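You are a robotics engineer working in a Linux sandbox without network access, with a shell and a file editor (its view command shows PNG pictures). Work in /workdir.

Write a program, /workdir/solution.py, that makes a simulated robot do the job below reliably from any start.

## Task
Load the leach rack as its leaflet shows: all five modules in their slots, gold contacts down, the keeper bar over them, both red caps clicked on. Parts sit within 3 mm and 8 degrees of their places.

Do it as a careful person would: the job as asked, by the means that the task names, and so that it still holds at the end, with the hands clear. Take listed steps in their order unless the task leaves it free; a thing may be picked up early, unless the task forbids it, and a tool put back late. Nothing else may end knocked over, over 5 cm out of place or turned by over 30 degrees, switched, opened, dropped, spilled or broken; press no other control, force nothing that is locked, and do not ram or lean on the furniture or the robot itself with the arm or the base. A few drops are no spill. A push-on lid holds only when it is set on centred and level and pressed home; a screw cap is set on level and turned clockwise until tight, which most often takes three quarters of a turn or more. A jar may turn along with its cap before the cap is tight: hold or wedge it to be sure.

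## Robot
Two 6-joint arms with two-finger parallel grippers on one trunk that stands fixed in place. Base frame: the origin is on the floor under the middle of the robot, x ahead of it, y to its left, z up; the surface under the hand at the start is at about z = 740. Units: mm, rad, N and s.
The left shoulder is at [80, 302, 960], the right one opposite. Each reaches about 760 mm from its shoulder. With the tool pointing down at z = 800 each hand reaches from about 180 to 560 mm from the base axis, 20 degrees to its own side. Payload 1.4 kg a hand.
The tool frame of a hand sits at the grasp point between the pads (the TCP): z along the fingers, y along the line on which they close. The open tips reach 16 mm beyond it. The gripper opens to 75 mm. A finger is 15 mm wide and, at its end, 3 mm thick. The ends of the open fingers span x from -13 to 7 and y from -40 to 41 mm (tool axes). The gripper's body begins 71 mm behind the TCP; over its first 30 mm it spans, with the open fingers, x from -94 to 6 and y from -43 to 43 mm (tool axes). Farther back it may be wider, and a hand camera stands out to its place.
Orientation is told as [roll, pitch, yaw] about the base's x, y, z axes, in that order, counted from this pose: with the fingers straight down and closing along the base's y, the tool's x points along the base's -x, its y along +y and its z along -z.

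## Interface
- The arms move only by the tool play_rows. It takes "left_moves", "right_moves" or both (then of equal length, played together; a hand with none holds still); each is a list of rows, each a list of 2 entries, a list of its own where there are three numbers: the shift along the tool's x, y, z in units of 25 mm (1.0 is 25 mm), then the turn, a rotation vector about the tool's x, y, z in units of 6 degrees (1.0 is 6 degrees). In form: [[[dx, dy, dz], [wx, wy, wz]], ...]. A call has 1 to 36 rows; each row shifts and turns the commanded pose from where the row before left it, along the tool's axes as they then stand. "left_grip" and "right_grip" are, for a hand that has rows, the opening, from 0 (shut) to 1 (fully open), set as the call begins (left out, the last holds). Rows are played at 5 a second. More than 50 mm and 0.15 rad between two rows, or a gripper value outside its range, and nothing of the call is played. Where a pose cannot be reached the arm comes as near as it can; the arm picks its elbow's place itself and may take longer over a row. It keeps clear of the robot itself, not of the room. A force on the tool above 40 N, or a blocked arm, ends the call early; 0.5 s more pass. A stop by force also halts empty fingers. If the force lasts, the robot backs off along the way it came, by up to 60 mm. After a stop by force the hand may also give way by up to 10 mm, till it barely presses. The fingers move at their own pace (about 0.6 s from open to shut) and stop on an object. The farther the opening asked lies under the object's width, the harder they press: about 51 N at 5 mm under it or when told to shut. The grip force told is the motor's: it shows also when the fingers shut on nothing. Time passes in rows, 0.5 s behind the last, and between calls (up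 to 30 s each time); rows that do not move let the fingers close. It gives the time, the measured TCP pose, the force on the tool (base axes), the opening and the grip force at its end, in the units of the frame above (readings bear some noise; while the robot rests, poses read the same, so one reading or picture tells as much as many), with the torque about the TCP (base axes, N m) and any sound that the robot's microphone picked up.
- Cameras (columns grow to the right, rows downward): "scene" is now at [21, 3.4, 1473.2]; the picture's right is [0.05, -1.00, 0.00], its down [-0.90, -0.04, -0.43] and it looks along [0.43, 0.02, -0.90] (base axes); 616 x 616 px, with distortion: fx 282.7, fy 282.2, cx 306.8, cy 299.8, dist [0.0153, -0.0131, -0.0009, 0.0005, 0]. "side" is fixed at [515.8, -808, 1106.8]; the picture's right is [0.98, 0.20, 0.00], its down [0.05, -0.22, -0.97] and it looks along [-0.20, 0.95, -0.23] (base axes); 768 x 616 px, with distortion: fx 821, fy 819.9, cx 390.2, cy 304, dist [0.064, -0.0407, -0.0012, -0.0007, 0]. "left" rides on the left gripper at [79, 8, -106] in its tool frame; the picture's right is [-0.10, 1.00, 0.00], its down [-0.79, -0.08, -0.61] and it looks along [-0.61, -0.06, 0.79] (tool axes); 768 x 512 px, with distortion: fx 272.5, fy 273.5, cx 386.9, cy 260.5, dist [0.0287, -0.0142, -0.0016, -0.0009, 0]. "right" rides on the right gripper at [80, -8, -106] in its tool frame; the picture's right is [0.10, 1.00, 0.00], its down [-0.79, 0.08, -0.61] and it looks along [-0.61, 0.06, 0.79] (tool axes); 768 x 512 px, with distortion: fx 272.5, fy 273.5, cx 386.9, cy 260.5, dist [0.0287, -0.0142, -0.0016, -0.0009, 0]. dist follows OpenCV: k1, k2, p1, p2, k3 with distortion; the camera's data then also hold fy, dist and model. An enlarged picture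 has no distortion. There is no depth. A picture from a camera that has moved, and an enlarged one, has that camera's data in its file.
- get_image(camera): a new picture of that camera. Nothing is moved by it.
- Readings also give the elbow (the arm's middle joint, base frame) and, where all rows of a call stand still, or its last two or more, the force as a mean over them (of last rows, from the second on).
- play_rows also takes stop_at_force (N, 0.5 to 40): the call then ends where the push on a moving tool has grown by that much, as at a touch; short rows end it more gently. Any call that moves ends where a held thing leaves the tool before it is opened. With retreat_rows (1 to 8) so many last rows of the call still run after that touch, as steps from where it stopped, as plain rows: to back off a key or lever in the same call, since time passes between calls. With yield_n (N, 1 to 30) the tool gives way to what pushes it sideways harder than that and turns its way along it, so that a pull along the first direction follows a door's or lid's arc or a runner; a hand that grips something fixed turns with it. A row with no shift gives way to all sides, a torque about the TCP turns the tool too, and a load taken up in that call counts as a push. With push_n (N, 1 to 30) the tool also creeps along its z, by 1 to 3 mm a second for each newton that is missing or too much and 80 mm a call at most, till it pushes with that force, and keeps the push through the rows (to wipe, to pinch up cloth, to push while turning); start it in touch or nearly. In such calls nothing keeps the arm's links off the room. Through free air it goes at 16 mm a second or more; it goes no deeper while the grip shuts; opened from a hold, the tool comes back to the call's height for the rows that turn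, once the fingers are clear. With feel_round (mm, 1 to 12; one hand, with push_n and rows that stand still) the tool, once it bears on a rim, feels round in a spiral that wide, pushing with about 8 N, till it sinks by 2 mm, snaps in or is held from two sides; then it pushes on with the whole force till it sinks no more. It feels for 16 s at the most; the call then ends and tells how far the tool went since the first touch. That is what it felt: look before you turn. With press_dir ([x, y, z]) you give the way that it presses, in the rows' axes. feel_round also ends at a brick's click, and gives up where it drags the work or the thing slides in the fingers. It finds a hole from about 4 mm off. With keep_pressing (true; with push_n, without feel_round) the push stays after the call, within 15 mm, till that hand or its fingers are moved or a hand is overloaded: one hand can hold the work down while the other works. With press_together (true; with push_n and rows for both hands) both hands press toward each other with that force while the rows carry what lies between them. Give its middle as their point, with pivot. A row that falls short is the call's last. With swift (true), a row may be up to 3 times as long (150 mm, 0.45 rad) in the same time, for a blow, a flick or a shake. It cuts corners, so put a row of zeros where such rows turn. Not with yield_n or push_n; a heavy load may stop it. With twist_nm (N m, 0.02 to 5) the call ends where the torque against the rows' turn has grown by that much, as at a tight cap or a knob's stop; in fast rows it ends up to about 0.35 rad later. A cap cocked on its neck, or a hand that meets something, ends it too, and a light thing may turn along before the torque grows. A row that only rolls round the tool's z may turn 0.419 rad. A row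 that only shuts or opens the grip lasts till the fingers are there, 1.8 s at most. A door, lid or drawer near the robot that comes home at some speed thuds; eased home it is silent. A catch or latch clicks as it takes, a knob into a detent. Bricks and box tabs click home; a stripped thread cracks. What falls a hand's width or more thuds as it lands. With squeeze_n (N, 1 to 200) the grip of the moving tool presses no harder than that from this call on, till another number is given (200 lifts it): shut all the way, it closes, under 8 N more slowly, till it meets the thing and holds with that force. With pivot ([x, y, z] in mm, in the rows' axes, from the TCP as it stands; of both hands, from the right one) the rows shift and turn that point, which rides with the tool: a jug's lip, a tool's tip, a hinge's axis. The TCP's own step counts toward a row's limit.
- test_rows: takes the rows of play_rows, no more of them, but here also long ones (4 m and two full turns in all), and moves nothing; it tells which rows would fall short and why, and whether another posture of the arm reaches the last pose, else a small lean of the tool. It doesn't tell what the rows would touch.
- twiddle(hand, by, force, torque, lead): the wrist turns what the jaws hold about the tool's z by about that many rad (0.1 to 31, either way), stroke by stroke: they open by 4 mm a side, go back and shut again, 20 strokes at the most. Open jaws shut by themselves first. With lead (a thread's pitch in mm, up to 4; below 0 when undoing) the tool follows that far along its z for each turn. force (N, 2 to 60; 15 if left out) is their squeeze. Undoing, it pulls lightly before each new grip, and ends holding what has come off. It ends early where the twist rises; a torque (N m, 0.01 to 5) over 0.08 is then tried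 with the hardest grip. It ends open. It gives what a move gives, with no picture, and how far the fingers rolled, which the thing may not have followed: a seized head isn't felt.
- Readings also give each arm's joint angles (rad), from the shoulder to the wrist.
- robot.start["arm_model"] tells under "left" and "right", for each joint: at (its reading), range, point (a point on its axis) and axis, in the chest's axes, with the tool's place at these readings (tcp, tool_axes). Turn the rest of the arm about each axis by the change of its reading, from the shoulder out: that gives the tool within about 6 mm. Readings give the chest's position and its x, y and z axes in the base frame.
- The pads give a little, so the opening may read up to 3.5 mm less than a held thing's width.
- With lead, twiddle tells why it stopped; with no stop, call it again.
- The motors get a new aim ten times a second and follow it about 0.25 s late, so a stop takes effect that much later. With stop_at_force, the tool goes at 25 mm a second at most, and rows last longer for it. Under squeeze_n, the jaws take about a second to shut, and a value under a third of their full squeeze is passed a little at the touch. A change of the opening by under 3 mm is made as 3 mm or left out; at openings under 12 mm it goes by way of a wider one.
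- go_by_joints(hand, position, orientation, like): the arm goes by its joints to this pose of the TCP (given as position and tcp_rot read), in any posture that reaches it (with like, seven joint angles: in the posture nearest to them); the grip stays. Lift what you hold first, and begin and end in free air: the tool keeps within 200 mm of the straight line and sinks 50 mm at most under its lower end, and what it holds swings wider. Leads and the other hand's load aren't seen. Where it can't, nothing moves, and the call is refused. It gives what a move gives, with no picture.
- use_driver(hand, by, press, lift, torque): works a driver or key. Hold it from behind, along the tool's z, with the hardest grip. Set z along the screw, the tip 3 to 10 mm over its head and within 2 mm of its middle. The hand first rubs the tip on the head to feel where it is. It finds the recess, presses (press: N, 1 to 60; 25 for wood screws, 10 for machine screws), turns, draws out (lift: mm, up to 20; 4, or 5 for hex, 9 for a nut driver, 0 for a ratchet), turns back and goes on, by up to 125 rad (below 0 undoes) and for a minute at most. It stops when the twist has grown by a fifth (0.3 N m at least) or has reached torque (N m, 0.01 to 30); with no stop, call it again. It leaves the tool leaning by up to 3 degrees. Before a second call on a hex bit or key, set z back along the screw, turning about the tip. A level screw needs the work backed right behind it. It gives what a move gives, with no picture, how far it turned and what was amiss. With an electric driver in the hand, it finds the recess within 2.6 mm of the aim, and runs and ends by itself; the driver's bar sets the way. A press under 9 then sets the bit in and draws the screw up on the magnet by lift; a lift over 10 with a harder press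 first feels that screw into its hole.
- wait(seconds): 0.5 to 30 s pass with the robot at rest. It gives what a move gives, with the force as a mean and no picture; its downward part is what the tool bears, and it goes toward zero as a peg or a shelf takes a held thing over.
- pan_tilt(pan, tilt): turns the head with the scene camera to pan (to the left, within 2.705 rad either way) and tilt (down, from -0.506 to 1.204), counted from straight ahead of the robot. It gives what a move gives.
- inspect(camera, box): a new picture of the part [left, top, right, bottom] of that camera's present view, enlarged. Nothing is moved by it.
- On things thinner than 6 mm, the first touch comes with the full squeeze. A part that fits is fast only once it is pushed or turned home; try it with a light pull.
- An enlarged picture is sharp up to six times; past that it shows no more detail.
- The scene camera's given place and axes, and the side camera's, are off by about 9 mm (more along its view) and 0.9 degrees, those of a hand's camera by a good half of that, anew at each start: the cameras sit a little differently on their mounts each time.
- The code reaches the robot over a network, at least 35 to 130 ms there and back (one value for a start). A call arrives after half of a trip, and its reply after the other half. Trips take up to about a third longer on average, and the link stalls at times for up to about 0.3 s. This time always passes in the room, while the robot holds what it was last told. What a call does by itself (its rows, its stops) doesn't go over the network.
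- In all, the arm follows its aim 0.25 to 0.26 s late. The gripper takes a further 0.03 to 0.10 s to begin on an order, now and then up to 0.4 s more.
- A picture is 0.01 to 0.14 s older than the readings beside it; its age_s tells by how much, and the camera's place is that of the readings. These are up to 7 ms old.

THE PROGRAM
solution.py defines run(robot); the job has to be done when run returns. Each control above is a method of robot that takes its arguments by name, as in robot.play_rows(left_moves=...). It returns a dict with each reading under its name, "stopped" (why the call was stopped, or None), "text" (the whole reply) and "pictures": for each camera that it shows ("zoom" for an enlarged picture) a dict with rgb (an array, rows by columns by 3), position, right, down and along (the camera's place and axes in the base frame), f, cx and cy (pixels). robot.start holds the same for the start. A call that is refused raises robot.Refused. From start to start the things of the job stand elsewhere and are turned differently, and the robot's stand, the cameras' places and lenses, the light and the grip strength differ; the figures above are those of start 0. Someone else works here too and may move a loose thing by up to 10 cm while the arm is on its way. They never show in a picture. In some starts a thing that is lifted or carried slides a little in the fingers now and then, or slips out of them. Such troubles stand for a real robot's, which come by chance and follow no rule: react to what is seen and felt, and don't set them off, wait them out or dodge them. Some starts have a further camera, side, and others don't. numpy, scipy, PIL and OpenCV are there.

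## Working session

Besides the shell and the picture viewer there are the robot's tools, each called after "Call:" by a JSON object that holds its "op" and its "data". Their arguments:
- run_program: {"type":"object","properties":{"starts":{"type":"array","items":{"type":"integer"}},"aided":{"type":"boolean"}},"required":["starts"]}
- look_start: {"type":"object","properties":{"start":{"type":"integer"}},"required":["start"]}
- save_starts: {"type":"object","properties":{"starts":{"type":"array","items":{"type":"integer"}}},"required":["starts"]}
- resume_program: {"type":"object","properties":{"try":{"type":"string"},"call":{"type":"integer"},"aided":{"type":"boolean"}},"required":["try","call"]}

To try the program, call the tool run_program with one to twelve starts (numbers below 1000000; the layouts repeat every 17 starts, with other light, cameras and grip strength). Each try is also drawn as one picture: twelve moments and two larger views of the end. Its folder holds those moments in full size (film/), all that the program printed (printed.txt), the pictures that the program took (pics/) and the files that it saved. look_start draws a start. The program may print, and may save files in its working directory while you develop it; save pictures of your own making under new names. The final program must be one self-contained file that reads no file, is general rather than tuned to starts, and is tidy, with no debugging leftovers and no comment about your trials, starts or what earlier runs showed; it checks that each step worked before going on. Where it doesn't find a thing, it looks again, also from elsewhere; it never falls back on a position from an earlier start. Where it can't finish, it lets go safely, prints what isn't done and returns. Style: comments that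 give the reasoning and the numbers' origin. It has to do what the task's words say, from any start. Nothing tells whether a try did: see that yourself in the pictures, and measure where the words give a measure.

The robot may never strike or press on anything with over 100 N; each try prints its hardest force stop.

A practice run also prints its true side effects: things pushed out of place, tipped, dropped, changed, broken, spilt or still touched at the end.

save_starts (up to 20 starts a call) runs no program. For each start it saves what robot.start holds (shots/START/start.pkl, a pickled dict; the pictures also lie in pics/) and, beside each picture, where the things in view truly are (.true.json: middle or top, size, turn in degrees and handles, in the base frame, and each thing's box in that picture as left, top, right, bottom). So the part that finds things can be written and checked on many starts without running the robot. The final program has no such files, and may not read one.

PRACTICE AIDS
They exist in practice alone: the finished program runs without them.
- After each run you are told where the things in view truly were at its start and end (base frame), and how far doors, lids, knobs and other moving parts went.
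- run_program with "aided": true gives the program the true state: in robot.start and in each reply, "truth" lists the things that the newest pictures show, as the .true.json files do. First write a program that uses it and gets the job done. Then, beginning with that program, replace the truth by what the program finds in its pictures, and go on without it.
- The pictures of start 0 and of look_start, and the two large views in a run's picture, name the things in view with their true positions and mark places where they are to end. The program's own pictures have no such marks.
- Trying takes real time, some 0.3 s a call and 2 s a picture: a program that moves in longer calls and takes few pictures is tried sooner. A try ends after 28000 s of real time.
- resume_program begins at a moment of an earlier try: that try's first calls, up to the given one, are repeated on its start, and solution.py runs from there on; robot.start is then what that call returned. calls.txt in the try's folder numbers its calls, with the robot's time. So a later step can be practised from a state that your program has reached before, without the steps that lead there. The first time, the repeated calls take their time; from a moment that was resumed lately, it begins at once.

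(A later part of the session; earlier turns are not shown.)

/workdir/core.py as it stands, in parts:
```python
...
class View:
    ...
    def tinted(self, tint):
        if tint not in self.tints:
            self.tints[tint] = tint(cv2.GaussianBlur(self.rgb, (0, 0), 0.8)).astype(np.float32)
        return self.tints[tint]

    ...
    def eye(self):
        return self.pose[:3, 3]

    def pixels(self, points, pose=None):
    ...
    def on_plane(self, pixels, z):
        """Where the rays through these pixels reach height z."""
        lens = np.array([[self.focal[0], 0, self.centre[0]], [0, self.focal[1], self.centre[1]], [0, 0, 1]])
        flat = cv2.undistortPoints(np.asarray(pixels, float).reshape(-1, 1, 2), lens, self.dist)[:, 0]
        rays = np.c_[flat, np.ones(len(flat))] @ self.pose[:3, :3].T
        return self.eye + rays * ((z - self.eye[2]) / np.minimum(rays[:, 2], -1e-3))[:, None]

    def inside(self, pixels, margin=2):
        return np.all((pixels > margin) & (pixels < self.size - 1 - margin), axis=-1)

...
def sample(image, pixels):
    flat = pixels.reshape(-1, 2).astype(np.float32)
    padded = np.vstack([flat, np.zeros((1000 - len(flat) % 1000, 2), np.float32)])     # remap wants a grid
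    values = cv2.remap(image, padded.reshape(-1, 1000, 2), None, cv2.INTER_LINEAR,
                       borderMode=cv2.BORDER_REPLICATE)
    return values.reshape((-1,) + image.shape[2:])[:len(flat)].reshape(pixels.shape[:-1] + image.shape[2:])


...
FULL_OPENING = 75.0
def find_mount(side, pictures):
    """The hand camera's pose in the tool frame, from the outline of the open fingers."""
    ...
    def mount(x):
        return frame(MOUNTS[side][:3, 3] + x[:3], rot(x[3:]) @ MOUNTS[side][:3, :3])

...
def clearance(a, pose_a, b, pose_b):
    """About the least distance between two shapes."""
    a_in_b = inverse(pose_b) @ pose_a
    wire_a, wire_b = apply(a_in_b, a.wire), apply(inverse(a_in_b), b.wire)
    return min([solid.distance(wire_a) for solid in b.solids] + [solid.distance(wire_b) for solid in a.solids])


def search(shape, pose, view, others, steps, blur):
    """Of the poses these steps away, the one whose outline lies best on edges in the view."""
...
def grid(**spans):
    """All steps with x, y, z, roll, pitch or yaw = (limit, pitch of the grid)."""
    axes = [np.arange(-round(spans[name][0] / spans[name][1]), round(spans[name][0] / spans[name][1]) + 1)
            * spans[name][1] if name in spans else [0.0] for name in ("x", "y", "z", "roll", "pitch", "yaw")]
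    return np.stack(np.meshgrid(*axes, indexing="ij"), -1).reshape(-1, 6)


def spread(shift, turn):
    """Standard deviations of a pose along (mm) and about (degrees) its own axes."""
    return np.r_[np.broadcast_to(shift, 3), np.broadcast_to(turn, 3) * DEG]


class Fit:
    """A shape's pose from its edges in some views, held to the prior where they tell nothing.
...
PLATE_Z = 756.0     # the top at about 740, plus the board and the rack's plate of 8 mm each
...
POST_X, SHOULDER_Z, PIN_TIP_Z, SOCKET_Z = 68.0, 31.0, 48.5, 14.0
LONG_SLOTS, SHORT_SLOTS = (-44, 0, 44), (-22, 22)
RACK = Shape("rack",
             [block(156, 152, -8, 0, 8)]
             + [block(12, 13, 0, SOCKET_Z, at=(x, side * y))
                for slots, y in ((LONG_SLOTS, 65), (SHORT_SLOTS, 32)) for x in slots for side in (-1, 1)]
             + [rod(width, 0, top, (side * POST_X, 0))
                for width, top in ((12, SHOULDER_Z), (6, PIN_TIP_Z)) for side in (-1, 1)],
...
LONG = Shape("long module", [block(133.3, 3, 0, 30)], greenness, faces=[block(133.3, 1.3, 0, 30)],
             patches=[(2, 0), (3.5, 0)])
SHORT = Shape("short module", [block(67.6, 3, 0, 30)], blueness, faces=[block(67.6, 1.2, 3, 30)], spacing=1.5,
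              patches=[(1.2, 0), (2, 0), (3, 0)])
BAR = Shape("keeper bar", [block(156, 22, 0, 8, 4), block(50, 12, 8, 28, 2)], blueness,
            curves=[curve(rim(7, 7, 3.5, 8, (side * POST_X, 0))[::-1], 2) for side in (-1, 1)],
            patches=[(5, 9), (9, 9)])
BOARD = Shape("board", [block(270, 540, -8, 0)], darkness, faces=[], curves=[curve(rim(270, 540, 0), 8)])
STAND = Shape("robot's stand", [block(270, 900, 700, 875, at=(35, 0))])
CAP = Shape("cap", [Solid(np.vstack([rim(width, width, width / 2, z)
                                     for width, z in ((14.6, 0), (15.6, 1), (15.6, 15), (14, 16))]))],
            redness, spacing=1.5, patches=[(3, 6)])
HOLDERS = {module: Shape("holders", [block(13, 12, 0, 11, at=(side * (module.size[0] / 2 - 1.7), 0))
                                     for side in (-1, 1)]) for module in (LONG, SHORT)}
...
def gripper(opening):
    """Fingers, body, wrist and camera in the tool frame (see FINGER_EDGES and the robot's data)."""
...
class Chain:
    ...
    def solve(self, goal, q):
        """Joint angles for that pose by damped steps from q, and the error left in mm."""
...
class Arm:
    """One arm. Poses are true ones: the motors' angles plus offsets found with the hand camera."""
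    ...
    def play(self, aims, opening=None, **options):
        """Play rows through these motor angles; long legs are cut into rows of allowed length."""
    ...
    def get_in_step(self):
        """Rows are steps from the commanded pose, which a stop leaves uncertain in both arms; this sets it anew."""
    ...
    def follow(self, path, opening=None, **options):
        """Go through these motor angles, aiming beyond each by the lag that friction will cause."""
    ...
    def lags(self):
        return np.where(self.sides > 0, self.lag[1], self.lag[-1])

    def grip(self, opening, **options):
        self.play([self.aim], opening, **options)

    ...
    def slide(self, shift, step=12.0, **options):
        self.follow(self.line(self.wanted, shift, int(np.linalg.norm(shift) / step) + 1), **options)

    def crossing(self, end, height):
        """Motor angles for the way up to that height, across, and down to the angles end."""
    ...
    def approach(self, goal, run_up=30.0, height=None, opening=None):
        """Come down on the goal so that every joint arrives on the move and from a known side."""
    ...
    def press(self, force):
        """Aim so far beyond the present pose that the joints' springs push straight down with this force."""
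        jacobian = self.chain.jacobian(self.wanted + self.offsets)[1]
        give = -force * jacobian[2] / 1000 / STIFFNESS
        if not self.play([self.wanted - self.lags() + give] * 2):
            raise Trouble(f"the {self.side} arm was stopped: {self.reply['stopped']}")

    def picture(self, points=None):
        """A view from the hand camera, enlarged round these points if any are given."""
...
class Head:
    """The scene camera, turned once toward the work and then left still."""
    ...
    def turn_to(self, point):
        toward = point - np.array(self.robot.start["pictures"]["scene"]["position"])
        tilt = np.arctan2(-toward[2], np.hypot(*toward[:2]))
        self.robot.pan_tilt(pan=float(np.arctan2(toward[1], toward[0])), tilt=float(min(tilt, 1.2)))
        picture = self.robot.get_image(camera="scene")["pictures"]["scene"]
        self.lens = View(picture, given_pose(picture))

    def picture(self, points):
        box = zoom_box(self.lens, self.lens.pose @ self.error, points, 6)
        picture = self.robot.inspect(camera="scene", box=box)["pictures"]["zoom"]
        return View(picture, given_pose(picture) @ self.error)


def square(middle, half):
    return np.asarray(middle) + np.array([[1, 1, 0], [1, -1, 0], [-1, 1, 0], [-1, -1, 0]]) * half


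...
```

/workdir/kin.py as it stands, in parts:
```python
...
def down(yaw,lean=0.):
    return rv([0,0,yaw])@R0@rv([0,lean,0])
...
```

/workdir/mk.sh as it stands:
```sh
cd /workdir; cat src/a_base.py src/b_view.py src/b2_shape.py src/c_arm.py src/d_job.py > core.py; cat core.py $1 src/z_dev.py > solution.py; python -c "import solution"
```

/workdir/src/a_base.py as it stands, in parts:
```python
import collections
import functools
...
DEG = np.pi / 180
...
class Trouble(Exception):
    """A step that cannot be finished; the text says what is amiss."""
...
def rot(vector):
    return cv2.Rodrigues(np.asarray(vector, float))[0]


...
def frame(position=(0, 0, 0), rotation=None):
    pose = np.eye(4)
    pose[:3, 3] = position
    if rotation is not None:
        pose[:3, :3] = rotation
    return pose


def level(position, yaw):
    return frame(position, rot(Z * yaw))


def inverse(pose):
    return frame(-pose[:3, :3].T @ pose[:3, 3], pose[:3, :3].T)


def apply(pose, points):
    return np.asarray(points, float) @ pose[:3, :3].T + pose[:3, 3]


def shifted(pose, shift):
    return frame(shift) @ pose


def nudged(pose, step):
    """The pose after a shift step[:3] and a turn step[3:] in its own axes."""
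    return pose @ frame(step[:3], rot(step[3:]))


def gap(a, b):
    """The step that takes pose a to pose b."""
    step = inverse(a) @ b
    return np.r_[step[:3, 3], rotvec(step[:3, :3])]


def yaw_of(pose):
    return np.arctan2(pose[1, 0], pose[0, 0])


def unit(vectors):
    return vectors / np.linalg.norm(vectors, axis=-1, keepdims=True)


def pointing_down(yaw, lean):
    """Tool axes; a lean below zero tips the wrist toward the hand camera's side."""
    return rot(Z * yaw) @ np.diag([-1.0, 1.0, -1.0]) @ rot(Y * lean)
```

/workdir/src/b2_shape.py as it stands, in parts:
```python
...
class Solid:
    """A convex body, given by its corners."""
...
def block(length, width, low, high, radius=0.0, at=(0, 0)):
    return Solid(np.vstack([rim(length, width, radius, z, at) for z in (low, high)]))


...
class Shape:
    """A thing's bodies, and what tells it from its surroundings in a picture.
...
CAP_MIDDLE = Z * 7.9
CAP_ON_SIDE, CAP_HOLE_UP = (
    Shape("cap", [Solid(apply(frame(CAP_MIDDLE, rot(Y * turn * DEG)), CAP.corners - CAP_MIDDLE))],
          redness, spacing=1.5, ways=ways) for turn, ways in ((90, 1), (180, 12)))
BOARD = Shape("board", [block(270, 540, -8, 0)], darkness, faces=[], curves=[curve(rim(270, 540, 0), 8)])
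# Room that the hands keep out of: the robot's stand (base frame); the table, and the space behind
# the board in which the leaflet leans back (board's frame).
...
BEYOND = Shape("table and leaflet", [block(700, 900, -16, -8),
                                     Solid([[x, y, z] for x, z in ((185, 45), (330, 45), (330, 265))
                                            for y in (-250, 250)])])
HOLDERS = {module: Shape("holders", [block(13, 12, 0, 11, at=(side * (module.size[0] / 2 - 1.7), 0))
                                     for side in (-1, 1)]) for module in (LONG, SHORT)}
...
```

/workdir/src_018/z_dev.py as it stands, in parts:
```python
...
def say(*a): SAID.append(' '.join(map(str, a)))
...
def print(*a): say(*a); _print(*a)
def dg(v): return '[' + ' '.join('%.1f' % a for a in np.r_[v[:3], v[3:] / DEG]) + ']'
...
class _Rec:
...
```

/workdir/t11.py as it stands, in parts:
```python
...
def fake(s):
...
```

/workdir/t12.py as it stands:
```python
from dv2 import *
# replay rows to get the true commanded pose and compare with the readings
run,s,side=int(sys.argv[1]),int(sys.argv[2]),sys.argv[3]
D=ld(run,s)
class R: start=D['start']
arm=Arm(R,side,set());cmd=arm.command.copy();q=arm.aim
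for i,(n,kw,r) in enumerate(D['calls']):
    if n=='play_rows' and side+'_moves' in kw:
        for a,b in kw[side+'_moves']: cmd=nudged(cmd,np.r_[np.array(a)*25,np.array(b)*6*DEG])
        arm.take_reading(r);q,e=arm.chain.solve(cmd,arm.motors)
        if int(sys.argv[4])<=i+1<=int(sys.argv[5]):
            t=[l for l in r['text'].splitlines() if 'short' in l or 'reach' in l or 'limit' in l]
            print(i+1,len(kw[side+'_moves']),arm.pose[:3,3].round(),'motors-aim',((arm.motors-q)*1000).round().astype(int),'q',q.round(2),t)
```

```bash
cd /workdir && cat > src/d_job.py <<'E'

# ---------------------------------------------------------------- finding things

def blobs(shape, view, z):
    """Level poses at height z for each patch of the shape's tint that has about its length."""
    image = view.tinted(shape.tint)
    scale = view.scale(view.on_plane(view.size / 2, z))[0]
    poses = []
    for threshold, thinnest in shape.patches:
        mask = cv2.morphologyEx((image > threshold).astype(np.uint8), cv2.MORPH_CLOSE, disc(4 * scale))
        mask = cv2.morphologyEx(mask, cv2.MORPH_OPEN, disc(thinnest * scale))
        for contour in cv2.findContours(mask, cv2.RETR_LIST, cv2.CHAIN_APPROX_NONE)[0]:
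            if len(contour) < shape.size[0] * scale:
                continue
            ground = view.on_plane(contour[:, 0], z + shape.corners[:, 2].mean())
            middle, (length, width), angle = cv2.minAreaRect(ground[:, :2].astype(np.float32))
            if width > length:
                length, width, angle = width, length, angle + 90
            # Seen at a slant, a thing's height adds to both its length and its width.
            extra = 1.3 * shape.size[2] + 6
            if 0.7 * shape.size[0] < length < shape.size[0] + extra and width < shape.size[1] + extra:
                if all(np.hypot(*(pose[:2, 3] - middle)) > 3 for pose in poses):
                    poses.append(level([*middle, z], angle * DEG))
    return poses


def disc(width):
    return cv2.getStructuringElement(cv2.MORPH_ELLIPSE, (int(width) | 1,) * 2)


def settle(shape, pose, view, others, span, doubt):
    """Search within span mm of the pose, coarsely and then finely, and fit the best place."""
    start = pose
    while True:
        step = max(span / 8, 0.8)
        turn = step / shape.size[0] * 2
        turns = {} if shape.round else {"yaw": (min(4 * turn, 0.25), min(turn, 0.06))}
        start = search(shape, start, view, others, grid(x=(span, step), y=(span, step), **turns), step)
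        if step < 1.6:
            return Fit(shape, pose, doubt, [view], others, start)
        span = 2.5 * step


def best_of(fits):
    return max(fits, key=lambda fit: sum(fit.share))


def shows_hole(view, middle, axis):
    """Whether the cap's end face with this middle and axis has the dark hole (6 of its 15 mm)."""
    first = unit(np.cross(axis, view.eye - middle) + 1e-6)
    angles = np.arange(24)[:, None] * np.pi / 12
    ring = np.cos(angles) * first + np.sin(angles) * np.cross(axis, first)
    hole, face = (np.median(sample(view.rgb, view.pixels(middle + radius * ring))[:, 0]) for radius in (1.8, 5.3))
    say('     hole', round(hole), round(face))
    return hole < 0.8 * face


def cap_attitude(believed, pose, views, others):
    """How a cap lies, by its outline and its hole: its shape, its pose, and the outline's share found."""
    doubt = spread([4, 4, 1.5], [0.5, 0.5, 20])
    standing = Fit(CAP, pose, doubt, views, others)
    lying = best_of(Fit(CAP_ON_SIDE, pose @ level([0, 0, 0], turn * DEG), doubt, views, others)
                    for turn in range(-90, 90, 30))
    say('     attitude', np.round(standing.share, 2), np.round(lying.share, 2))
    # Seen along its axis from half above, a lying cap has a standing one's outline; then the belief holds.
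    if np.mean(standing.share) - np.mean(lying.share) > (-0.15 if believed.round else 0.15):
        hole_up = shows_hole(views[0], apply(standing.pose, 2 * CAP_MIDDLE), Z)
        return CAP_HOLE_UP if hole_up else CAP, standing.pose, standing.share[-1]
    middle, axis = apply(lying.pose, CAP_MIDDLE), lying.pose[:3, 0]
    facing = unit(views[-1].eye - middle) @ axis
    flipped = abs(facing) > 0.4 and shows_hole(views[-1], middle + 8 * np.sign(facing) * axis, axis) == (facing > 0)
    return CAP_ON_SIDE, lying.pose @ level([0, 0, 0], np.pi * flipped), lying.share[-1]


# ---------------------------------------------------------------- the job

# The leaflet's steps in their order, as poses in the rack's frame. Within a step the far seat,
# which is the hardest to reach, gets the first choice of the parts.
SEATS = ([(LONG, level([x, 0, 0], 90 * DEG)) for x in LONG_SLOTS[::-1]]
         + [(SHORT, level([x, 0, 0], 90 * DEG)) for x in SHORT_SLOTS[::-1]]
         + [(BAR, level([0, 0, SHOULDER_Z], 0))]
         + [(CAP, level([side * POST_X, 0, SHOULDER_Z + 8], 0)) for side in (1, -1)])
MODULES = len(LONG_SLOTS + SHORT_SLOTS)

# How each thing is handled: the width gripped, the opening to let it go, how far it sinks from
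# first touch, and its grips, the best first. A grip is the height of the fingertips over the
# thing's origin, their distance from its middle, and the opening with which they come down.
Handling = collections.namedtuple("Handling", "width free sink grips")
HANDLING = {LONG: Handling(3, 13, SOCKET_Z, [(16, 0, 28), (16, 20, 28), (16, 40, 28), (16, 0, 15)]),
            SHORT: Handling(3, 13, SOCKET_Z, [(16, 0, 28), (16, 12, 28), (16, 0, 15)]),
            BAR: Handling(12, 28, PIN_TIP_Z - SHOULDER_Z, [(12, 0, 38), (12, 12, 38), (17, 0, 26)]),
            CAP: Handling(15.6, 28, PIN_TIP_Z - SHOULDER_Z - 8,
                          [(5, 0, 36), (5, 0, 27), (9.5, 0, 36), (9.5, 0, 27)]),
            CAP_ON_SIDE: Handling(15.6, 32, 0, [(3.5, 0, 36), (3.5, 0, 27)]),
            CAP_HOLE_UP: Handling(15.6, 32, 0, [(3.5, 0, 36), (3.5, 0, 27)]),
            RACK: Handling(12, 36, 0, [(18, POST_X, 36), (22, POST_X, 28)])}
# At -12 degrees a push on the fingertips hardly loads the wrist. Past -42 the hand camera, and
# past 35 the fingers' backs, come down to the height of the fingertips.
LEANS = (-12, -22, -32, 0, 15, -42, 35)
TIP = np.array([0.5, 0, 15.5])      # the middle of the fingers' ends in the tool frame
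Plan = collections.namedtuple("Plan", "cost arm pose seat grasp opening")
NO_PLAN = Plan(np.inf, *[None] * 5)
STANDING = spread([4, 4, 0.01], [0.01, 0.01, 2])    # the doubt about a rack that can only have slid


def grasp_of(tip, lean, offset):
    """The tool in a part's frame, its camera toward -x, with the lowest corner of the fingers at height tip."""
    turn = pointing_down(0, lean)
    return frame(np.array([-offset, 0, tip + 6.5 * abs(np.sin(lean))]) - turn @ TIP, turn)


def turned(shape, pose):
    """The poses in which the part looks the same."""
    return [pose @ level([0, 0, 0], 2 * np.pi * k / shape.ways) for k in range(shape.ways)]


def between_pads(held):
    """The held pose after the pads have laid the part's y axis along their own."""
    across = held[:3, 1] * np.sign(held[1, 1])
    turn = rot(np.cross(across, Y)) @ held[:3, :3]
    middle = apply(held, Z * 15) * [1, 0, 1]
    return frame(middle - turn @ Z * 15, turn)


def ends_off(shape, place, pose):
    """How far the two ends of a part at this pose lie from those of its place, in the place's axes."""
    ends = np.outer([-1, 1], X) * (0 if shape.round else shape.size[0] / 2)
    return apply(inverse(place) @ pose, ends) - ends


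def holds(arm, shape):
    """Whether the shut fingers have the part between them; the pads give by about 1 mm."""
    return HANDLING[shape].width / 2 - 0.5 < arm.opening < HANDLING[shape].width + 2


def cheapest(plans):
    return min(plans, key=lambda plan: plan.cost, default=NO_PLAN)


class Job:
    def __init__(self, robot):
        self.sounds, out_of_step = collections.Counter(), set()
        self.arms = [Arm(robot, side, out_of_step, self.sounds) for side in ("left", "right")]
        self.head = Head(robot)
        self.rack = self.board = None
        self.loose = []         # (shape, pose) of the parts that lie about
        self.seated = []        # (shape, pose in the rack's frame)
        self.holders = []       # (shape, pose) of the blocks in which the modules stood
        self.failed = []        # tool poses of grips that came to nothing
        self.drawn = 0          # how far the rack has been drawn toward the robot

    # ------------------------------------------------------------ getting to know the place

    @property
    def travel_height(self):
        """A module hangs 33 mm under the TCP, and the bar's handle stands 59 mm over the plate."""
        return (PLATE_Z if self.rack is None else self.rack[2, 3]) + 108

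    def park(self, arm):
        """Beside the board and well over the things there, out of the scene camera's way."""
        goal = frame([290, arm.sign * 440, 960], pointing_down(arm.sign * 20 * DEG, 0))
        if np.linalg.norm(arm.pose[:3, 3] - goal[:3, 3]) > 30:
            arm.follow(arm.crossing(arm.angles(goal), self.travel_height + 20))
        arm.get_in_step()

    def search_rack(self, middle, doubt):
        """The rack's pose by the scene camera, from pictures round this point."""
        for x, y in itertools.product((0, -130, 130), (0, 200, -200)):
            view = self.head.picture(square(middle + [x, y, 0], 220))
            for pose in blobs(RACK, view, middle[2]):
                close = self.head.picture(square(pose[:3, 3], 110))
                fit = best_of(settle(RACK, way, close, self.surroundings(way)[1:1 + len(self.seated)], 10, doubt)
                              for way in (pose, pose @ level([0, 0, 0], 90 * DEG)))
                if fit.share[0] > 0.7:
                    return max(turned(RACK, fit.pose), key=lambda pose: pose[0, 0])
        raise Trouble("the rack is not to be seen")

    def viewpoint(self, arm, point, yaws, leans, distance):
        """The first of these tool poses in reach from which the hand camera has a free view of the point."""
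        for yaw, lean in itertools.product(yaws, leans):
            turn = pointing_down(arm.sign * yaw * DEG, lean * DEG)
            # The view is free from the picture's top down to the fingertips, 33 degrees off the tool's z.
            goal = frame(point - turn @ (arm.mount[:3, 3] + distance * (rot(-Y * 19 * DEG) @ Z)), turn)
            goal[2, 3] = max(goal[2, 3], self.rack[2, 3] + 90)
            if self.strain(arm, goal, FULL_OPENING, []) < np.inf:
                return goal
        return None

    def calibrate(self, ahead):
        """Find the joints' offsets, the cameras' true poses and the rack's, from looks at the rack."""
        for arm in self.arms:
            self.park(arm)
        self.head.error = np.eye(4)
        self.head.turn_to(ahead)
        by_head = self.search_rack(ahead, spread(15, 2))
        # The scene camera errs most along its view, so the table's height is the better guess there.
        spot = self.head.lens.on_plane(self.head.lens.pixels(by_head[:3, 3]), PLATE_Z)[0]
        self.rack = guess = level(spot, yaw_of(by_head))
        sights = []
        for arm in self.arms:
            self.sight_rack(arm, guess, sights)
            self.park(arm)

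        def misfit(x):
            moved = nudged(self.head.lens.pose, x) @ inverse(self.head.lens.pose) @ by_head
            return np.r_[gap(self.rack, moved) / spread([0.2, 0.2, 0.7], [0.3, 0.3, 0.1]),
                         x / spread([10, 10, 20], 1)]

        self.head.error = nudged(np.eye(4), least_squares(misfit, np.zeros(6)).x)
        view = self.head.picture(square(self.rack[:3, 3], 105))
        fit = settle(RACK, self.rack, view, [], 10, STANDING)
        if fit.share[0] < 0.6 or np.hypot(*gap(self.rack, fit.pose)[:2]) > 3:
            raise Trouble("the rack was moved while the hand cameras measured it")
        board = self.rack @ frame(-Z * 8)
        view = self.head.picture(square(board[:3, 3], 330))
        self.board = settle(BOARD, board, view, [], 80, spread([50, 50, 0.1], [0.01, 0.01, 10])).pose

    def sight_rack(self, arm, guess, sights):
        """Look at the rack from postures like those of the work, and adjust after each look."""
        views, before = [], len(sights)
        for yaw, leans, distance in ((0, (-5, -20, -35), 270), (-45, (0, -15, -30, -40), 240),
                                     (-90, (-10, -25, -40), 230), (-75, (-35, -45), 200),
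                                     (-20, (-35, -45), 200), (30, (-15, -30, -40), 230)):
            goal = self.viewpoint(arm, self.rack[:3, 3], [yaw], leans, distance)
            if goal is None:
                continue
            arm.approach(goal, height=self.travel_height + 20, opening=FULL_OPENING)
            view = arm.picture()
            views.append(view)
            if len(views) == 1:
                arm.mount = find_mount(arm.side, views)
                view.pose = arm.pose @ arm.mount
            for rise in (0, -20, 20):
                fit = settle(RACK, shifted(self.rack, Z * rise), view, [], 45, spread(20, 5))
                fit = Fit(RACK, fit.pose, spread(20, 5), [view], reaches=(6, 3, 3, 1.5, 0.8, 0.8))
                if fit.share[0] > 0.8:
                    sights.append((arm, arm.motors, inverse(view.pose) @ fit.pose))
                    self.adjust(guess, sights)
                    break
        if len(sights) - before < 2:
            raise Trouble(f"the {arm.side} hand's camera does not make out the rack")
        arm.mount = find_mount(arm.side, views)
        self.adjust(guess, sights)

    def adjust(self, guess, sights):
        """Set the joints' offsets and the rack's pose so that all sights of it agree."""
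        middles = {arm: arm.angles(frame([400, arm.sign * 150, 820], pointing_down(0, 0))) for arm in self.arms}

        def unpack(x):
            return dict(zip(self.arms, (x[:6], x[6:12]))), level(guess[:3, 3] + x[12:15], yaw_of(guess) + x[15])

        def misfit(x):
            offsets, rack = unpack(x)
            off = [gap(rack, arm.chain.pose(q + offsets[arm]) @ arm.mount @ seen) for arm, q, seen in sights]
            # The offsets may turn the tool by degrees, but they shift it by some millimetres only.
            shifts = [gap(arm.chain.pose(q), arm.chain.pose(q + offsets[arm]))[:3] for arm, q in middles.items()]
            return np.r_[np.ravel(off / spread(0.7, 0.2)), np.ravel(shifts) / 5,
                         x[:12] / 0.06, x[12:] / [15, 15, 10, 0.02]]

        offsets, self.rack = unpack(least_squares(misfit, np.zeros(16), x_scale="jac").x)
        for arm in self.arms:
            arm.offsets = offsets[arm]

    def floor(self, point):
        """The height of what a thing at this place would stand on."""
        for shape, pose in ((RACK, self.rack), (BOARD, self.board)):
            if np.all(np.abs(apply(inverse(pose), point)[:2]) < shape.size[:2] / 2):
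                return pose[2, 3]
        return self.board[2, 3] - 8

    def surroundings(self, rack=None, without=None):
        """All that is known to stand about, as (shape, pose): first the rack, then what it holds."""
        rack = self.rack if rack is None else rack
        things = [(RACK, rack)] + [(shape, rack @ seat) for shape, seat in self.seated]
        return things + [(shape, pose) for shape, pose in self.loose if pose is not without] + self.holders

    def spot_parts(self, view):
        """Add the loose parts that this view shows to those known."""
        fixed = self.surroundings()[:1 + len(self.seated)]
        for shape in (BAR, CAP, LONG, SHORT):
            found = []
            for pose in blobs(shape, view, self.board[2, 3]):
                pose[:3, 3] = view.on_plane(view.pixels(pose[:3, 3]), self.floor(pose[:3, 3]))[0]
                others = fixed + ([(HOLDERS[shape], pose)] if shape in HOLDERS else [])
                tilt = 5 if shape is BAR else 0.5       # the bar may hang over the board's edge
                fit = settle(shape, pose, view, others, 8, spread([8, 8, 0.7], [tilt, tilt, 8]))
                # How a cap lies is told from near by; here any attitude will do.
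                share = max(fit.share[0], cap_attitude(CAP, fit.pose, [view], others)[2] if shape is CAP else 0)
                if share > 0.55 and view.inside(view.pixels(apply(fit.pose, shape.corners))).all():
                    found.append((share, fit.pose))
            for _, pose in sorted(found, key=lambda pair: -pair[0]):
                if all(clearance(shape, pose, *thing) > 0 for thing in self.loose + fixed[1:]):
                    self.loose.append((shape, pose))
                    if shape in HOLDERS and all(np.hypot(*gap(pose, known)[:2]) > 20 for _, known in self.holders):
                        self.holders.append((HOLDERS[shape], pose))

    def views_of_table(self):
        """Pictures of the board, then of the table round it, then the same places from the hands."""
        near = [(0, -180), (0, 180), (0, 0)]
        far = list(itertools.product((-110, 110), (-90, 90, -270, 270)))
        for x, y in near + far:
            yield self.head.picture(square(apply(self.board, [x, y, 0]), 150))
        for x, y in sorted(far, key=lambda tile: (tile[1] > 0, tile[0], tile[1])):
            arm, other = self.arms if y > 0 else self.arms[::-1]
            point = apply(self.board, [x, y, 0])
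            goal = self.viewpoint(arm, point, (0, -45, -90), (-5, -20, -35), 260)
            if goal is not None:
                self.park(other)
                arm.approach(goal, height=self.travel_height + 20, opening=FULL_OPENING)
                yield arm.picture()

    def survey(self, wanted):
        """Look over the whole board, and go on looking while fewer parts are known than wanted lists."""
        self.loose = []
        for number, view in enumerate(self.views_of_table()):
            self.spot_parts(view)
            if number >= 2 and self.knows(wanted):
                break
        say('survey', number, [(shape.name, pose[:3, 3].round()) for shape, pose in self.loose])
        for arm in self.arms:
            self.park(arm)

    def knows(self, wanted):
        have = collections.Counter(shape.name for shape, _ in self.loose)
        return not collections.Counter(shape.name for shape in wanted) - have

    def take_stock(self):
        """With the hands out of the way, see where the rack stands and how many seats are filled."""
        for arm in self.arms:
            self.park(arm)
        view = self.head.picture(square(self.rack[:3, 3] + Z * 20, 105))
        fit = settle(RACK, self.rack, view, self.surroundings()[1:], 10, STANDING)
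        if fit.share[0] > 0.6:
            self.rack = fit.pose
        else:       # someone has given it a new place
            self.rack, self.drawn = self.search_rack(self.rack[:3, 3], STANDING * 3), 0
            view = self.head.picture(square(self.rack[:3, 3] + Z * 20, 105))
        expected = SEATS[:len(self.seated) + 1]
        self.seated = []
        for number, (shape, seat) in enumerate(expected):
            others = [(RACK, self.rack)] + [(kind, self.rack @ at) for kind, at in expected if at is not seat]
            doubt = spread([3, 0.5, 3], [1, 3, 0.5]) if shape in HOLDERS else spread([0.3, 0.3, 3], 0.5)
            fit = Fit(shape, self.rack @ seat, doubt, [view], others)
            rise = ends_off(shape, self.rack @ seat, fit.pose)[:, 2].max()
            if seat is expected[-1][1]: say('  check', len(_Rec.log), shape.name, rise.round(1), np.round(fit.share, 2))
            if fit.share[0] < 0.55:
                break
            # A cap that has not clicked stands 1.8 mm high; the picture alone must be sure of less.
            unheard = shape is CAP and self.sounds["snap"] - self.sounds["pop"] < number - MODULES
            if rise > (0.7 if unheard else 3):
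                self.loose = [(shape, fit.pose)] + [pair for pair in self.loose if pair[0].name != shape.name]
                break
            self.seated.append((shape, seat))

    # ------------------------------------------------------------ choosing hand and grip

    def strain(self, arm, goal, opening, things):
        """How hard a tool pose is on reach, joint limits and elbow room; infinite where it won't do."""
        q, error = arm.chain.solve(shifted(goal, Z * 45), arm.chain.zero)
        margin = np.minimum(q - arm.chain.low, arm.chain.high - q)
        if error > 0.1 or margin[2] < 0.25 or margin.min() < 0.12:
            return np.inf
        hand = gripper(opening)
        room = min([clearance(hand, goal, STAND, np.eye(4)) - 12]
                   + [clearance(hand, goal, shape, pose) for shape, pose in things
                      if np.linalg.norm(pose[:3, 3] - goal[:3, 3]) < 130 + shape.size[:2].max() / 2])
        if room < 1:
            return np.inf
        return (0.5 / margin[2]) ** 2 + (0.15 / np.delete(margin, 2).min()) ** 2 + (3 / room) ** 2

    def grips(self, shape):
        """All ways to grip the thing, as (cost, arm, grasp, opening)."""
        sides = (0, np.pi) if shape.ways == 1 else (0,)
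        for (rank, (tip, offset, opening)), lean, side, arm in itertools.product(
                enumerate(HANDLING[shape].grips), LEANS, sides, self.arms):
            grasp = level([0, 0, 0], side) @ grasp_of(tip, lean * DEG, offset)
            yield ((lean + 12) / 22) ** 2 + 0.3 * rank, arm, grasp, opening

    def plan(self, shape, pose, seat, rack):
        """The easiest way to take the part from its pose to a seat, given in the frame of a rack standing there."""
        ground = [(BOARD, self.board), (BEYOND, self.board)]
        at_start = self.surroundings(without=pose) + ground
        at_seat = self.surroundings(rack, without=pose) + ground

        def doubts(goal):
            """A grip like one that has failed is tried again only when others have, too."""
            return 2 * sum(np.all(np.abs(gap(goal, other)) < spread(15, 6)) for other in self.failed)

        best = NO_PLAN
        for cost, arm, grasp, opening in self.grips(shape):
            if cost > best.cost:
                continue
            taking, start = min(((self.strain(arm, way @ grasp, opening, at_start) + doubts(way @ grasp), way)
                                 for way in turned(shape, pose)), key=lambda pair: pair[0])
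            if cost + taking < best.cost:
                putting, end = min(((self.strain(arm, rack @ way @ grasp, HANDLING[shape].free, at_seat), way)
                                    for way in turned(shape, seat)), key=lambda pair: pair[0])
                best = cheapest([best, Plan(cost + taking + putting, arm, start, end, grasp, opening)])
        return best

    def choose(self, shape, seat, rack):
        """The easiest plan for any of the loose parts that belong in this seat."""
        return cheapest(self.plan(shape, pose, seat, rack) for kind, pose in self.loose if kind is shape)

    # ------------------------------------------------------------ taking and seating a part

    def take(self, shape, plan):
        """Grip the part and give its pose in the tool frame; None for a cap that lies otherwise than thought."""
        arm, pose, views = plan.arm, plan.pose, []
        say(shape.name, arm.side, round(plan.cost, 2), pose[:3, 3].round(), 'lean', round(np.arcsin(plan.grasp[0, 2]) / DEG), plan.grasp[:3, 3].round(1), plan.opening, 'yaws', round(yaw_of(plan.pose) / DEG), round(yaw_of(plan.seat) / DEG), shape.ways)
        self.loose = [pair for pair in self.loose if np.linalg.norm((pair[1] - pose)[:3, 3]) > 1]
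        others = [thing for thing in self.surroundings() if thing[0] is not RACK or shape is not RACK]
        self.failed.append(pose @ plan.grasp)
        doubt = spread([4, 6, 1.5], {BAR: 5, CAP_ON_SIDE: [0.5, 0.5, 15]}.get(shape, [1, 0.3, 4]))
        for rise in (60, 0, 0, 0, 0, 0):
            arm.approach(shifted(pose @ plan.grasp, Z * rise), 30 if rise else 38,
                         self.travel_height if rise else None, plan.opening)
            views[1:] = [arm.picture(np.vstack([square(corner, 15) for corner in apply(pose, shape.corners)]))]
            alone = settle(shape, pose, views[-1], others, 12 if rise else 5, doubt)
            # The first look and the latest lie apart, so together they tell the distance.
            fit = Fit(shape, plan.pose, doubt, views, others, alone.pose)
            if shape.name == CAP.name:
                kind, place, share = cap_attitude(shape, fit.pose, views, others)
                if share > 0.5 and (kind is not shape or not kind.round and place[:3, 0] @ pose[:3, 0] < 0.9):
                    say('   lies otherwise', kind.ways, kind is CAP, place[:3, 3].round(), round(yaw_of(place) / DEG))
                    self.failed.pop()
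                    self.loose.append((kind, place))
                    return None
            pose = fit.pose
            off = gap(pose @ frame(plan.grasp[:3, 3]), arm.pose @ frame(rotation=plan.grasp[:3, :3].T))
            say('   take', len(_Rec.log), rise, dg(off), np.round(alone.share + fit.share, 2), dg(gap(plan.pose, pose)))
            if alone.share[0] < 0.3:
                raise Trouble(f"the {shape.name} is not where it was")
            if not rise and np.all(np.abs(off[:3]) < [2.5, 2, 1.5]):
                break
        arm.grip(0)
        if not holds(arm, shape):
            arm.grip(plan.opening)
            raise Trouble(f"the fingers missed the {shape.name}")
        self.failed.pop()
        return inverse(arm.pose) @ pose

    def release(self, arm, shape):
        """Take the push off, open the fingers and draw them straight up."""
        arm.wanted = arm.motors
        arm.play([arm.wanted - arm.lags()] * 2)
        arm.grip(HANDLING[shape].free)
        arm.slide(Z * 40)

    def set_down(self, arm, shape, goal):
        """Let go of the held part with the tool at the goal; if it lands on something, try again first."""
        try:
            for _ in range(6):
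                arm.approach(goal, 38, self.travel_height)
                if arm.pose[2, 3] < goal[2, 3] + 4:
                    break
        finally:
            self.release(arm, shape)

    def measure(self, arm, shape, held):
        """The rack and the held part as they now are, in this arm's reckoning."""
        if not holds(arm, shape):
            raise Trouble(f"the {shape.name} has slipped out of the fingers")
        part = arm.pose @ between_pads(held)
        near = arm.picture(np.vstack([apply(self.rack, RACK.corners), apply(part, shape.corners)]))
        far = self.head.picture(square(self.rack[:3, 3] + Z * 30, 105))
        far.hiding = near.hiding
        hidden = self.surroundings()[1:] + [(shape, part)]
        by_hand = settle(RACK, self.rack, near, hidden, 6, spread([4, 4, 1.5], [0.5, 0.5, 2]))
        by_head = settle(RACK, self.rack, far, hidden, 6, STANDING)
        if by_hand.share[0] < 0.5:
            raise Trouble("the rack is not where it was")
        if by_head.share[0] > 0.7:      # the arm may hide the rack from the scene camera
            self.rack = by_head.pose
        rack = by_hand.pose
        far.pose = rack @ inverse(self.rack) @ far.pose
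        hidden = self.surroundings(rack)
        # The pads fix the part sideways; in their plane it may have slid or turned. The hand camera
        # sees a module edge on, so there the scene camera leads the search.
        doubt = spread([1.5, 0.3, 1] if shape is CAP else [3, 0.3, 2], [0.4, 2, 0.4])
        fit = Fit(shape, part, doubt, [near, far], hidden)
        for step, enough in ((1, 1.8), (2.5, 1.0)):
            if sum(fit.share) < enough:
                steps = grid(x=(10 * step, step), z=(8 * step, step), pitch=(8 * step * DEG, 2 * step * DEG))
                start = search(shape, part, far if shape in HOLDERS else near, hidden, steps, step)
                slid = Fit(shape, start, doubt, [near, far], hidden)
                if sum(slid.share) > sum(fit.share) + 0.15:
                    fit = slid
                    say('     slid', step)
        say('   measure', len(_Rec.log), np.round(by_hand.share + by_head.share, 2), dg(gap(self.rack, rack)), np.round(fit.share, 2), dg(gap(part, fit.pose)))
        return rack, inverse(arm.pose) @ fit.pose

    def lower(self, shape, plan, held):
        """Bring the held part over its seat, by sight, and let it down into it.

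        The arm comes to rest a good millimetre off, anew each time, and a seat takes about as much.
        """
        arm, sink, rack, snaps = plan.arm, HANDLING[shape].sink, self.rack, self.sounds["snap"]
        for attempt in range(30):
            rise = sink + (4 if attempt else 20)
            hover = shifted(plan.seat, Z * rise)
            arm.approach(rack @ hover @ inverse(held), height=None if attempt else self.travel_height)
            rack, held = self.measure(arm, shape, held)
            off = ends_off(shape, rack @ hover, arm.pose @ held)
            say('  hover', off.ravel().round(1))
            if not attempt or np.any(np.abs(off) > np.array([1, 0.9, 3]) + min(0.06 * attempt, 0.7)):
                continue
            arm.slide(-Z * (rise + 2), step=7)
            if self.sounds["snap"] > snaps:
                return
            rack, held = self.measure(arm, shape, held)
            off = ends_off(shape, rack @ plan.seat, arm.pose @ held)
            say('  down', dg(gap(rack @ plan.seat, arm.pose @ held)), arm.reply[arm.side + '_contact_force'])
            # A part that has missed stays up by its whole sink, at one end at least, or goes down beside.
            if np.all(np.abs(off) < [5, 2.5, 6]):
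                return
        raise Trouble(f"the {shape.name} does not go into its place")

    def click(self, arm, snaps):
        """Press the held cap down by steps till it snaps; more than that could pry it off again."""
        for force in (7, 10, 13, 16, 20):
            if self.sounds["snap"] > snaps:
                break
            arm.press(force)
            say('  press', force, arm.reply[arm.side + '_contact_force'], self.sounds["snap"])

    def load(self, shape, seat):
        """Take a loose part to this seat."""
        plan = self.choose(shape, seat, self.rack)
        if plan.arm is None:
            raise Trouble(f"no {shape.name} is within reach")
        arm, snaps = plan.arm, self.sounds["snap"]
        held = self.take(shape, plan)
        if held is None:
            return
        origin = arm.pose
        # A cap that sits on its post already only needs the push.
        on_post = shape is CAP and np.linalg.norm((self.rack @ seat - plan.pose)[:3, 3]) < 4
        for tries_left in () if on_post else (2, 1, 0):
            try:
                self.lower(shape, plan, held)
                break
            except Trouble as trouble:
                say('TROUBLE in lower', len(_Rec.log), trouble)
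                if not holds(arm, shape):
                    raise
                if not tries_left:
                    self.set_down(arm, shape, origin)
                    raise
                self.take_stock()
        try:
            if shape is CAP:
                self.click(arm, snaps)
        finally:
            self.release(arm, shape)

    def turn_cap(self):
        """Turn a fallen cap a quarter toward standing, or else lay it where the hand can do that."""
        shape, pose = next(pair for pair in self.loose if pair[0].name == CAP.name)
        things = self.surroundings(without=pose)
        spots = [self.board @ frame([x, y, 0]) for x in (-90, -30, 30) for y in range(-210, 211, 60)]
        spots = [spot for spot in spots if all(clearance(CAP, spot, *thing) > 25 for thing in things)]
        spots.sort(key=lambda spot: np.linalg.norm(spot[:2, 3] - [360, np.sign(pose[1, 3]) * 150]))
        seats = [inverse(self.rack) @ spot @ level([0, 0, 0], yaw * DEG)
                 for spot in spots[:2] for yaw in range(0, 360, 45)]
        # The leans allow 70 degrees. It then stands on its rim, and falls the rest when let go.
        tipped = frame(Z * 9.5, rot(-Y * 70 * DEG)) @ frame(-CAP_MIDDLE)
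        plan = cheapest(self.plan(shape, pose, seat @ tipped, self.rack) for seat in seats)
        if plan.arm is None:
            plans = (self.plan(shape, pose, seat, self.rack) for seat in seats)
            plan = cheapest(plan._replace(cost=plan.cost + self.plan(shape, self.rack @ plan.seat, plan.seat @ tipped,
                                                                     self.rack).cost) for plan in plans if plan.arm)
        if plan.arm is None:
            raise Trouble("a cap has fallen over where the hands cannot turn it")
        held = self.take(shape, plan)
        if held is not None:
            self.set_down(plan.arm, shape, self.rack @ plan.seat @ inverse(held))

    def place_rack(self, seats, choices):
        """Draw the rack nearer by its post, or slide it back, as little from its place as these seats allow."""
        def moved(drawn):
            return shifted(self.rack, X * (self.drawn - drawn))

        def hardest(drawn):
            if drawn != self.drawn and any(clearance(RACK, moved(way), *thing) < 3
                                           for way in np.linspace(self.drawn, drawn, 4)[1:]
                                           for thing in self.loose + self.holders):
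                return np.inf
            return max(min(self.choose(shape, seat, moved(drawn)).cost, 99) for shape, seat in seats)

        costs = {}
        for drawn in choices:
            costs[drawn] = hardest(drawn)
            if costs[drawn] < 3.4:      # about the cost of a 40 degree lean with the elbow still well bent
                break
        drawn = min(costs, key=costs.get)
        say('place_rack', costs)
        if abs(drawn - self.drawn) < 6 or costs[drawn] == np.inf:
            return
        things = self.surroundings()
        plan = cheapest(Plan(cost + self.strain(arm, self.rack @ grasp, opening, things)
                             + self.strain(arm, moved(drawn) @ grasp, opening, []),
                             arm, self.rack, np.eye(4), grasp, opening)
                        for cost, arm, grasp, opening in self.grips(RACK))
        if plan.cost == np.inf:
            raise Trouble("the rack's post is out of reach")
        arm = plan.arm
        self.take(RACK, plan)
        start, shift = arm.pose[:3, 3], X * (self.drawn - drawn)
        try:
            # The soft joints give by 10 to 30 mm before the rack follows, so the rest is asked for again.
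            for _ in range(4):
                rest = (start + shift - arm.pose[:3, 3]) * [1, 1, 0]
                if np.linalg.norm(rest) < 3:
                    break
                arm.slide(rest, step=6)
        finally:
            shift = (arm.pose[:3, 3] - start) * [1, 1, 0]
            self.rack, self.drawn = shifted(self.rack, shift), self.drawn - shift[0]
            self.release(arm, RACK)
        self.take_stock()
        say('rack now', self.rack[:3, 3], yaw_of(self.rack) / DEG, self.drawn)

    # ------------------------------------------------------------ the whole

    def next_step(self):
        """Do what the first empty seat needs."""
        done = len(self.seated)
        shape, seat = SEATS[done]
        wanted = [kind for kind, _ in SEATS[done:]]
        if not self.knows(wanted):
            self.survey(wanted)
        kinds = [kind for kind, _ in self.loose if kind.name == shape.name]
        if not kinds:
            raise Trouble(f"no {shape.name} is to be seen")
        if done == 0:
            self.place_rack([SEATS[0], SEATS[len(LONG_SLOTS)]], (0, 35, 60, 75))
        elif done == MODULES and self.drawn > 41:
            # Bar and caps are within reach at 35 mm, which leaves the rack inside the 5 cm allowed.
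            self.place_rack([SEATS[MODULES]], (35,))
        if shape in kinds:
            self.load(shape, seat)
        else:
            self.turn_cap()

    def work(self):
        for tries_left, y in zip((3, 2, 1, 0), (0, 0, 300, -300)):
            try:
                self.calibrate(np.array([470, y, PLATE_Z]))
                break
            except Trouble as trouble:
                print('TROUBLE', len(_Rec.log), trouble) # dev
                if not tries_left:
                    raise
        say(self.rack[:3, 3], round(yaw_of(self.rack) / DEG, 1), [a.offsets.round(3) for a in self.arms])
        trouble = Trouble("the steps do not get on")
        for _ in range(3 * len(SEATS)):
            try:
                self.take_stock()
                if len(self.seated) == len(SEATS):
                    return
                self.next_step()
            except Trouble as setback:
                print('TROUBLE', len(_Rec.log), setback) # dev
                trouble, self.loose = setback, []
        raise trouble


def run(robot):
    job = Job(robot)
    try:
        job.work()
        print("The rack is loaded: five modules, the keeper bar and both caps.")
    except (Trouble, robot.Refused) as trouble:
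        missing = collections.Counter(shape.name for shape, _ in SEATS[len(job.seated):])
        print(f"Not finished: {trouble}. Not in place:", ", ".join(f"{n} x {name}" for name, n in missing.items()))
        for arm in job.arms:
            with contextlib.suppress(Trouble, robot.Refused):
                job.park(arm)
E
sed -i 's/^import collections$/import collections\nimport contextlib/' src/a_base.py; sed -i 's/Arm(R,side,set())/Arm(R,side,set(),collections.Counter())/' t12.py; sh mk.sh
cat > t18.py <<'E'
from t11 import *
import core
core.say=lambda *a:None
def show(p,job): 
    if p.arm is None: return 'none'
    f=lambda T:'yaw %d lean %d at %s'%(np.arctan2(T[1,1],T[0,1])/DEG-90,np.arcsin(-T[2,0]*-1)/DEG,T[:3,3].round())
    return '%s %.1f pick %s put %s tilt %d'%(p.arm.side,p.cost,f(p.pose@p.grasp),f(job.rack@p.seat@p.grasp),np.arccos(min(1,p.seat[2,2]))/DEG)
for s,kind,pos,yaw in ((1,CAP_ON_SIDE,(643,-287,740.3),3),(1,CAP_ON_SIDE,(679,-340,740.3),-36),(1,CAP_ON_SIDE,(643,-287,740.3),90),(3,CAP_ON_SIDE,(430,-80,748.3),180),(13,CAP_ON_SIDE,(286,-151,748.3),0),(13,CAP_HOLE_UP,(286,-151,748.3),0),(1,CAP_HOLE_UP,(643,-287,740.3),3)):
    job=fake(s);job.loose=[(kind,level(pos,yaw*DEG))];job.seated=SEATS[:7];t0=time.time()
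    def take(shape,plan): print(s,pos,yaw,show(plan,job),'%.0fs'%(time.time()-t0))
    job.take=take
    try: job.turn_cap()
    except Trouble as t: print(s,pos,yaw,t)
E
python t18.py
```

```text
1 (643, -287, 740.3) 3 right 6.2 pick yaw 3 lean -32 at [ 635. -287.  761.] put yaw -45 lean -32 at [ 394. -104.  769.] tilt 0 20s
1 (679, -340, 740.3) -36 a cap has fallen over where the hands cannot turn it
1 (643, -287, 740.3) 90 a cap has fallen over where the hands cannot turn it
3 (430, -80, 748.3) 180 right 1.9 pick yaw 0 lean -22 at [425. -80. 769.] put yaw -90 lean 47 at [ 450. -200.  767.] tilt 70 9s
13 (286, -151, 748.3) 0 right 6.9 pick yaw 0 lean 35 at [ 295. -151.  768.] put yaw 90 lean -35 at [ 300. -128.  771.] tilt 70 7s
13 (286, -151, 748.3) 0 right 2.8 pick yaw -240 lean -32 at [ 290. -158.  769.] put yaw -45 lean 37 at [ 306. -126.  769.] tilt 70 75s
1 (643, -287, 740.3) 3 right 2.5 pick yaw 3 lean -32 at [ 635. -287.  761.] put yaw -225 lean 37 at [ 394. -104.  769.] tilt 70 50s
```

```bash
cd /workdir && python - <<'E'
p='src/b2_shape.py';s=open(p).read()
a=s.index('# Room that the hands');b=s.index('HOLDERS = ')
s=s[:a]+'''STAND = Shape("robot's stand", [block(270, 900, 700, 875, at=(35, 0))])     # in the base frame
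TABLE = Shape("table", [block(700, 900, -16, -8)])      # in the board's frame, as is the next
# Where things that are not part of the job may be: clothes beside the board, the leaflet's slope behind it.
MARGINS = Shape("margins", [block(500, 200, -8, 45, at=(0, side * 390)) for side in (-1, 1)]
                + [Solid([[x, y, z] for x, z in ((185, 45), (330, 45), (330, 265)) for y in (-250, 250)])])
'''+s[b:]
open(p,'w').write(s)
p='src/d_job.py';s=open(p).read()
s=s.replace("(BEYOND, self.board)]","(TABLE, self.board)]")
s=s.replace('''        return (0.5 / margin[2]) ** 2 + (0.15 / np.delete(margin, 2).min()) ** 2 + (3 / room) ** 2
''','''        outside = self.board is not None and clearance(hand, goal, MARGINS, self.board) < 0
        return (0.5 / margin[2]) ** 2 + (0.15 / np.delete(margin, 2).min()) ** 2 + (3 / room) ** 2 + 5 * outside
''')
s=s.replace("sides = (0, np.pi) if shape.ways == 1 else (0,)","sides = (0, 90, 180, 270) if shape is CAP_ON_SIDE else (0,)")
s=s.replace("grasp = level([0, 0, 0], side) @","grasp = level([0, 0, 0], side * DEG) @")
open(p,'w').write(s)
E
sh mk.sh; sed -i 's/,(13,CAP_HOLE_UP,(286,-151,748.3),0),(1,CAP_HOLE_UP,(643,-287,740.3),3))/,(1,CAP_ON_SIDE,(643,-287,740.3),45),(1,CAP_ON_SIDE,(398,-108,748.3),-45))/' t18.py; python t18.py
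```

```text
1 (643, -287, 740.3) 3 right 6.2 pick yaw 3 lean -32 at [ 635. -287.  761.] put yaw -45 lean -32 at [ 394. -104.  769.] tilt 0 41s
1 (679, -340, 740.3) -36 a cap has fallen over where the hands cannot turn it
1 (643, -287, 740.3) 90 right 6.3 pick yaw 0 lean -32 at [ 635. -287.  761.] put yaw 45 lean -32 at [ 394. -176.  769.] tilt 0 42s
3 (430, -80, 748.3) 180 right 1.9 pick yaw 0 lean -22 at [425. -80. 769.] put yaw -225 lean 47 at [ 443. -123.  767.] tilt 70 20s
13 (286, -151, 748.3) 0 right 6.9 pick yaw 0 lean 35 at [ 295. -151.  768.] put yaw 90 lean -35 at [ 300. -128.  771.] tilt 70 18s
1 (643, -287, 740.3) 45 right 16.0 pick yaw 45 lean -32 at [ 637. -293.  761.] put yaw -45 lean -32 at [ 394. -104.  769.] tilt 0 43s
1 (398, -108, 748.3) -45 right 3.1 pick yaw -225 lean -22 at [ 402. -112.  769.] put yaw -225 lean 47 at [ 393. -103.  767.] tilt 70 20s
```

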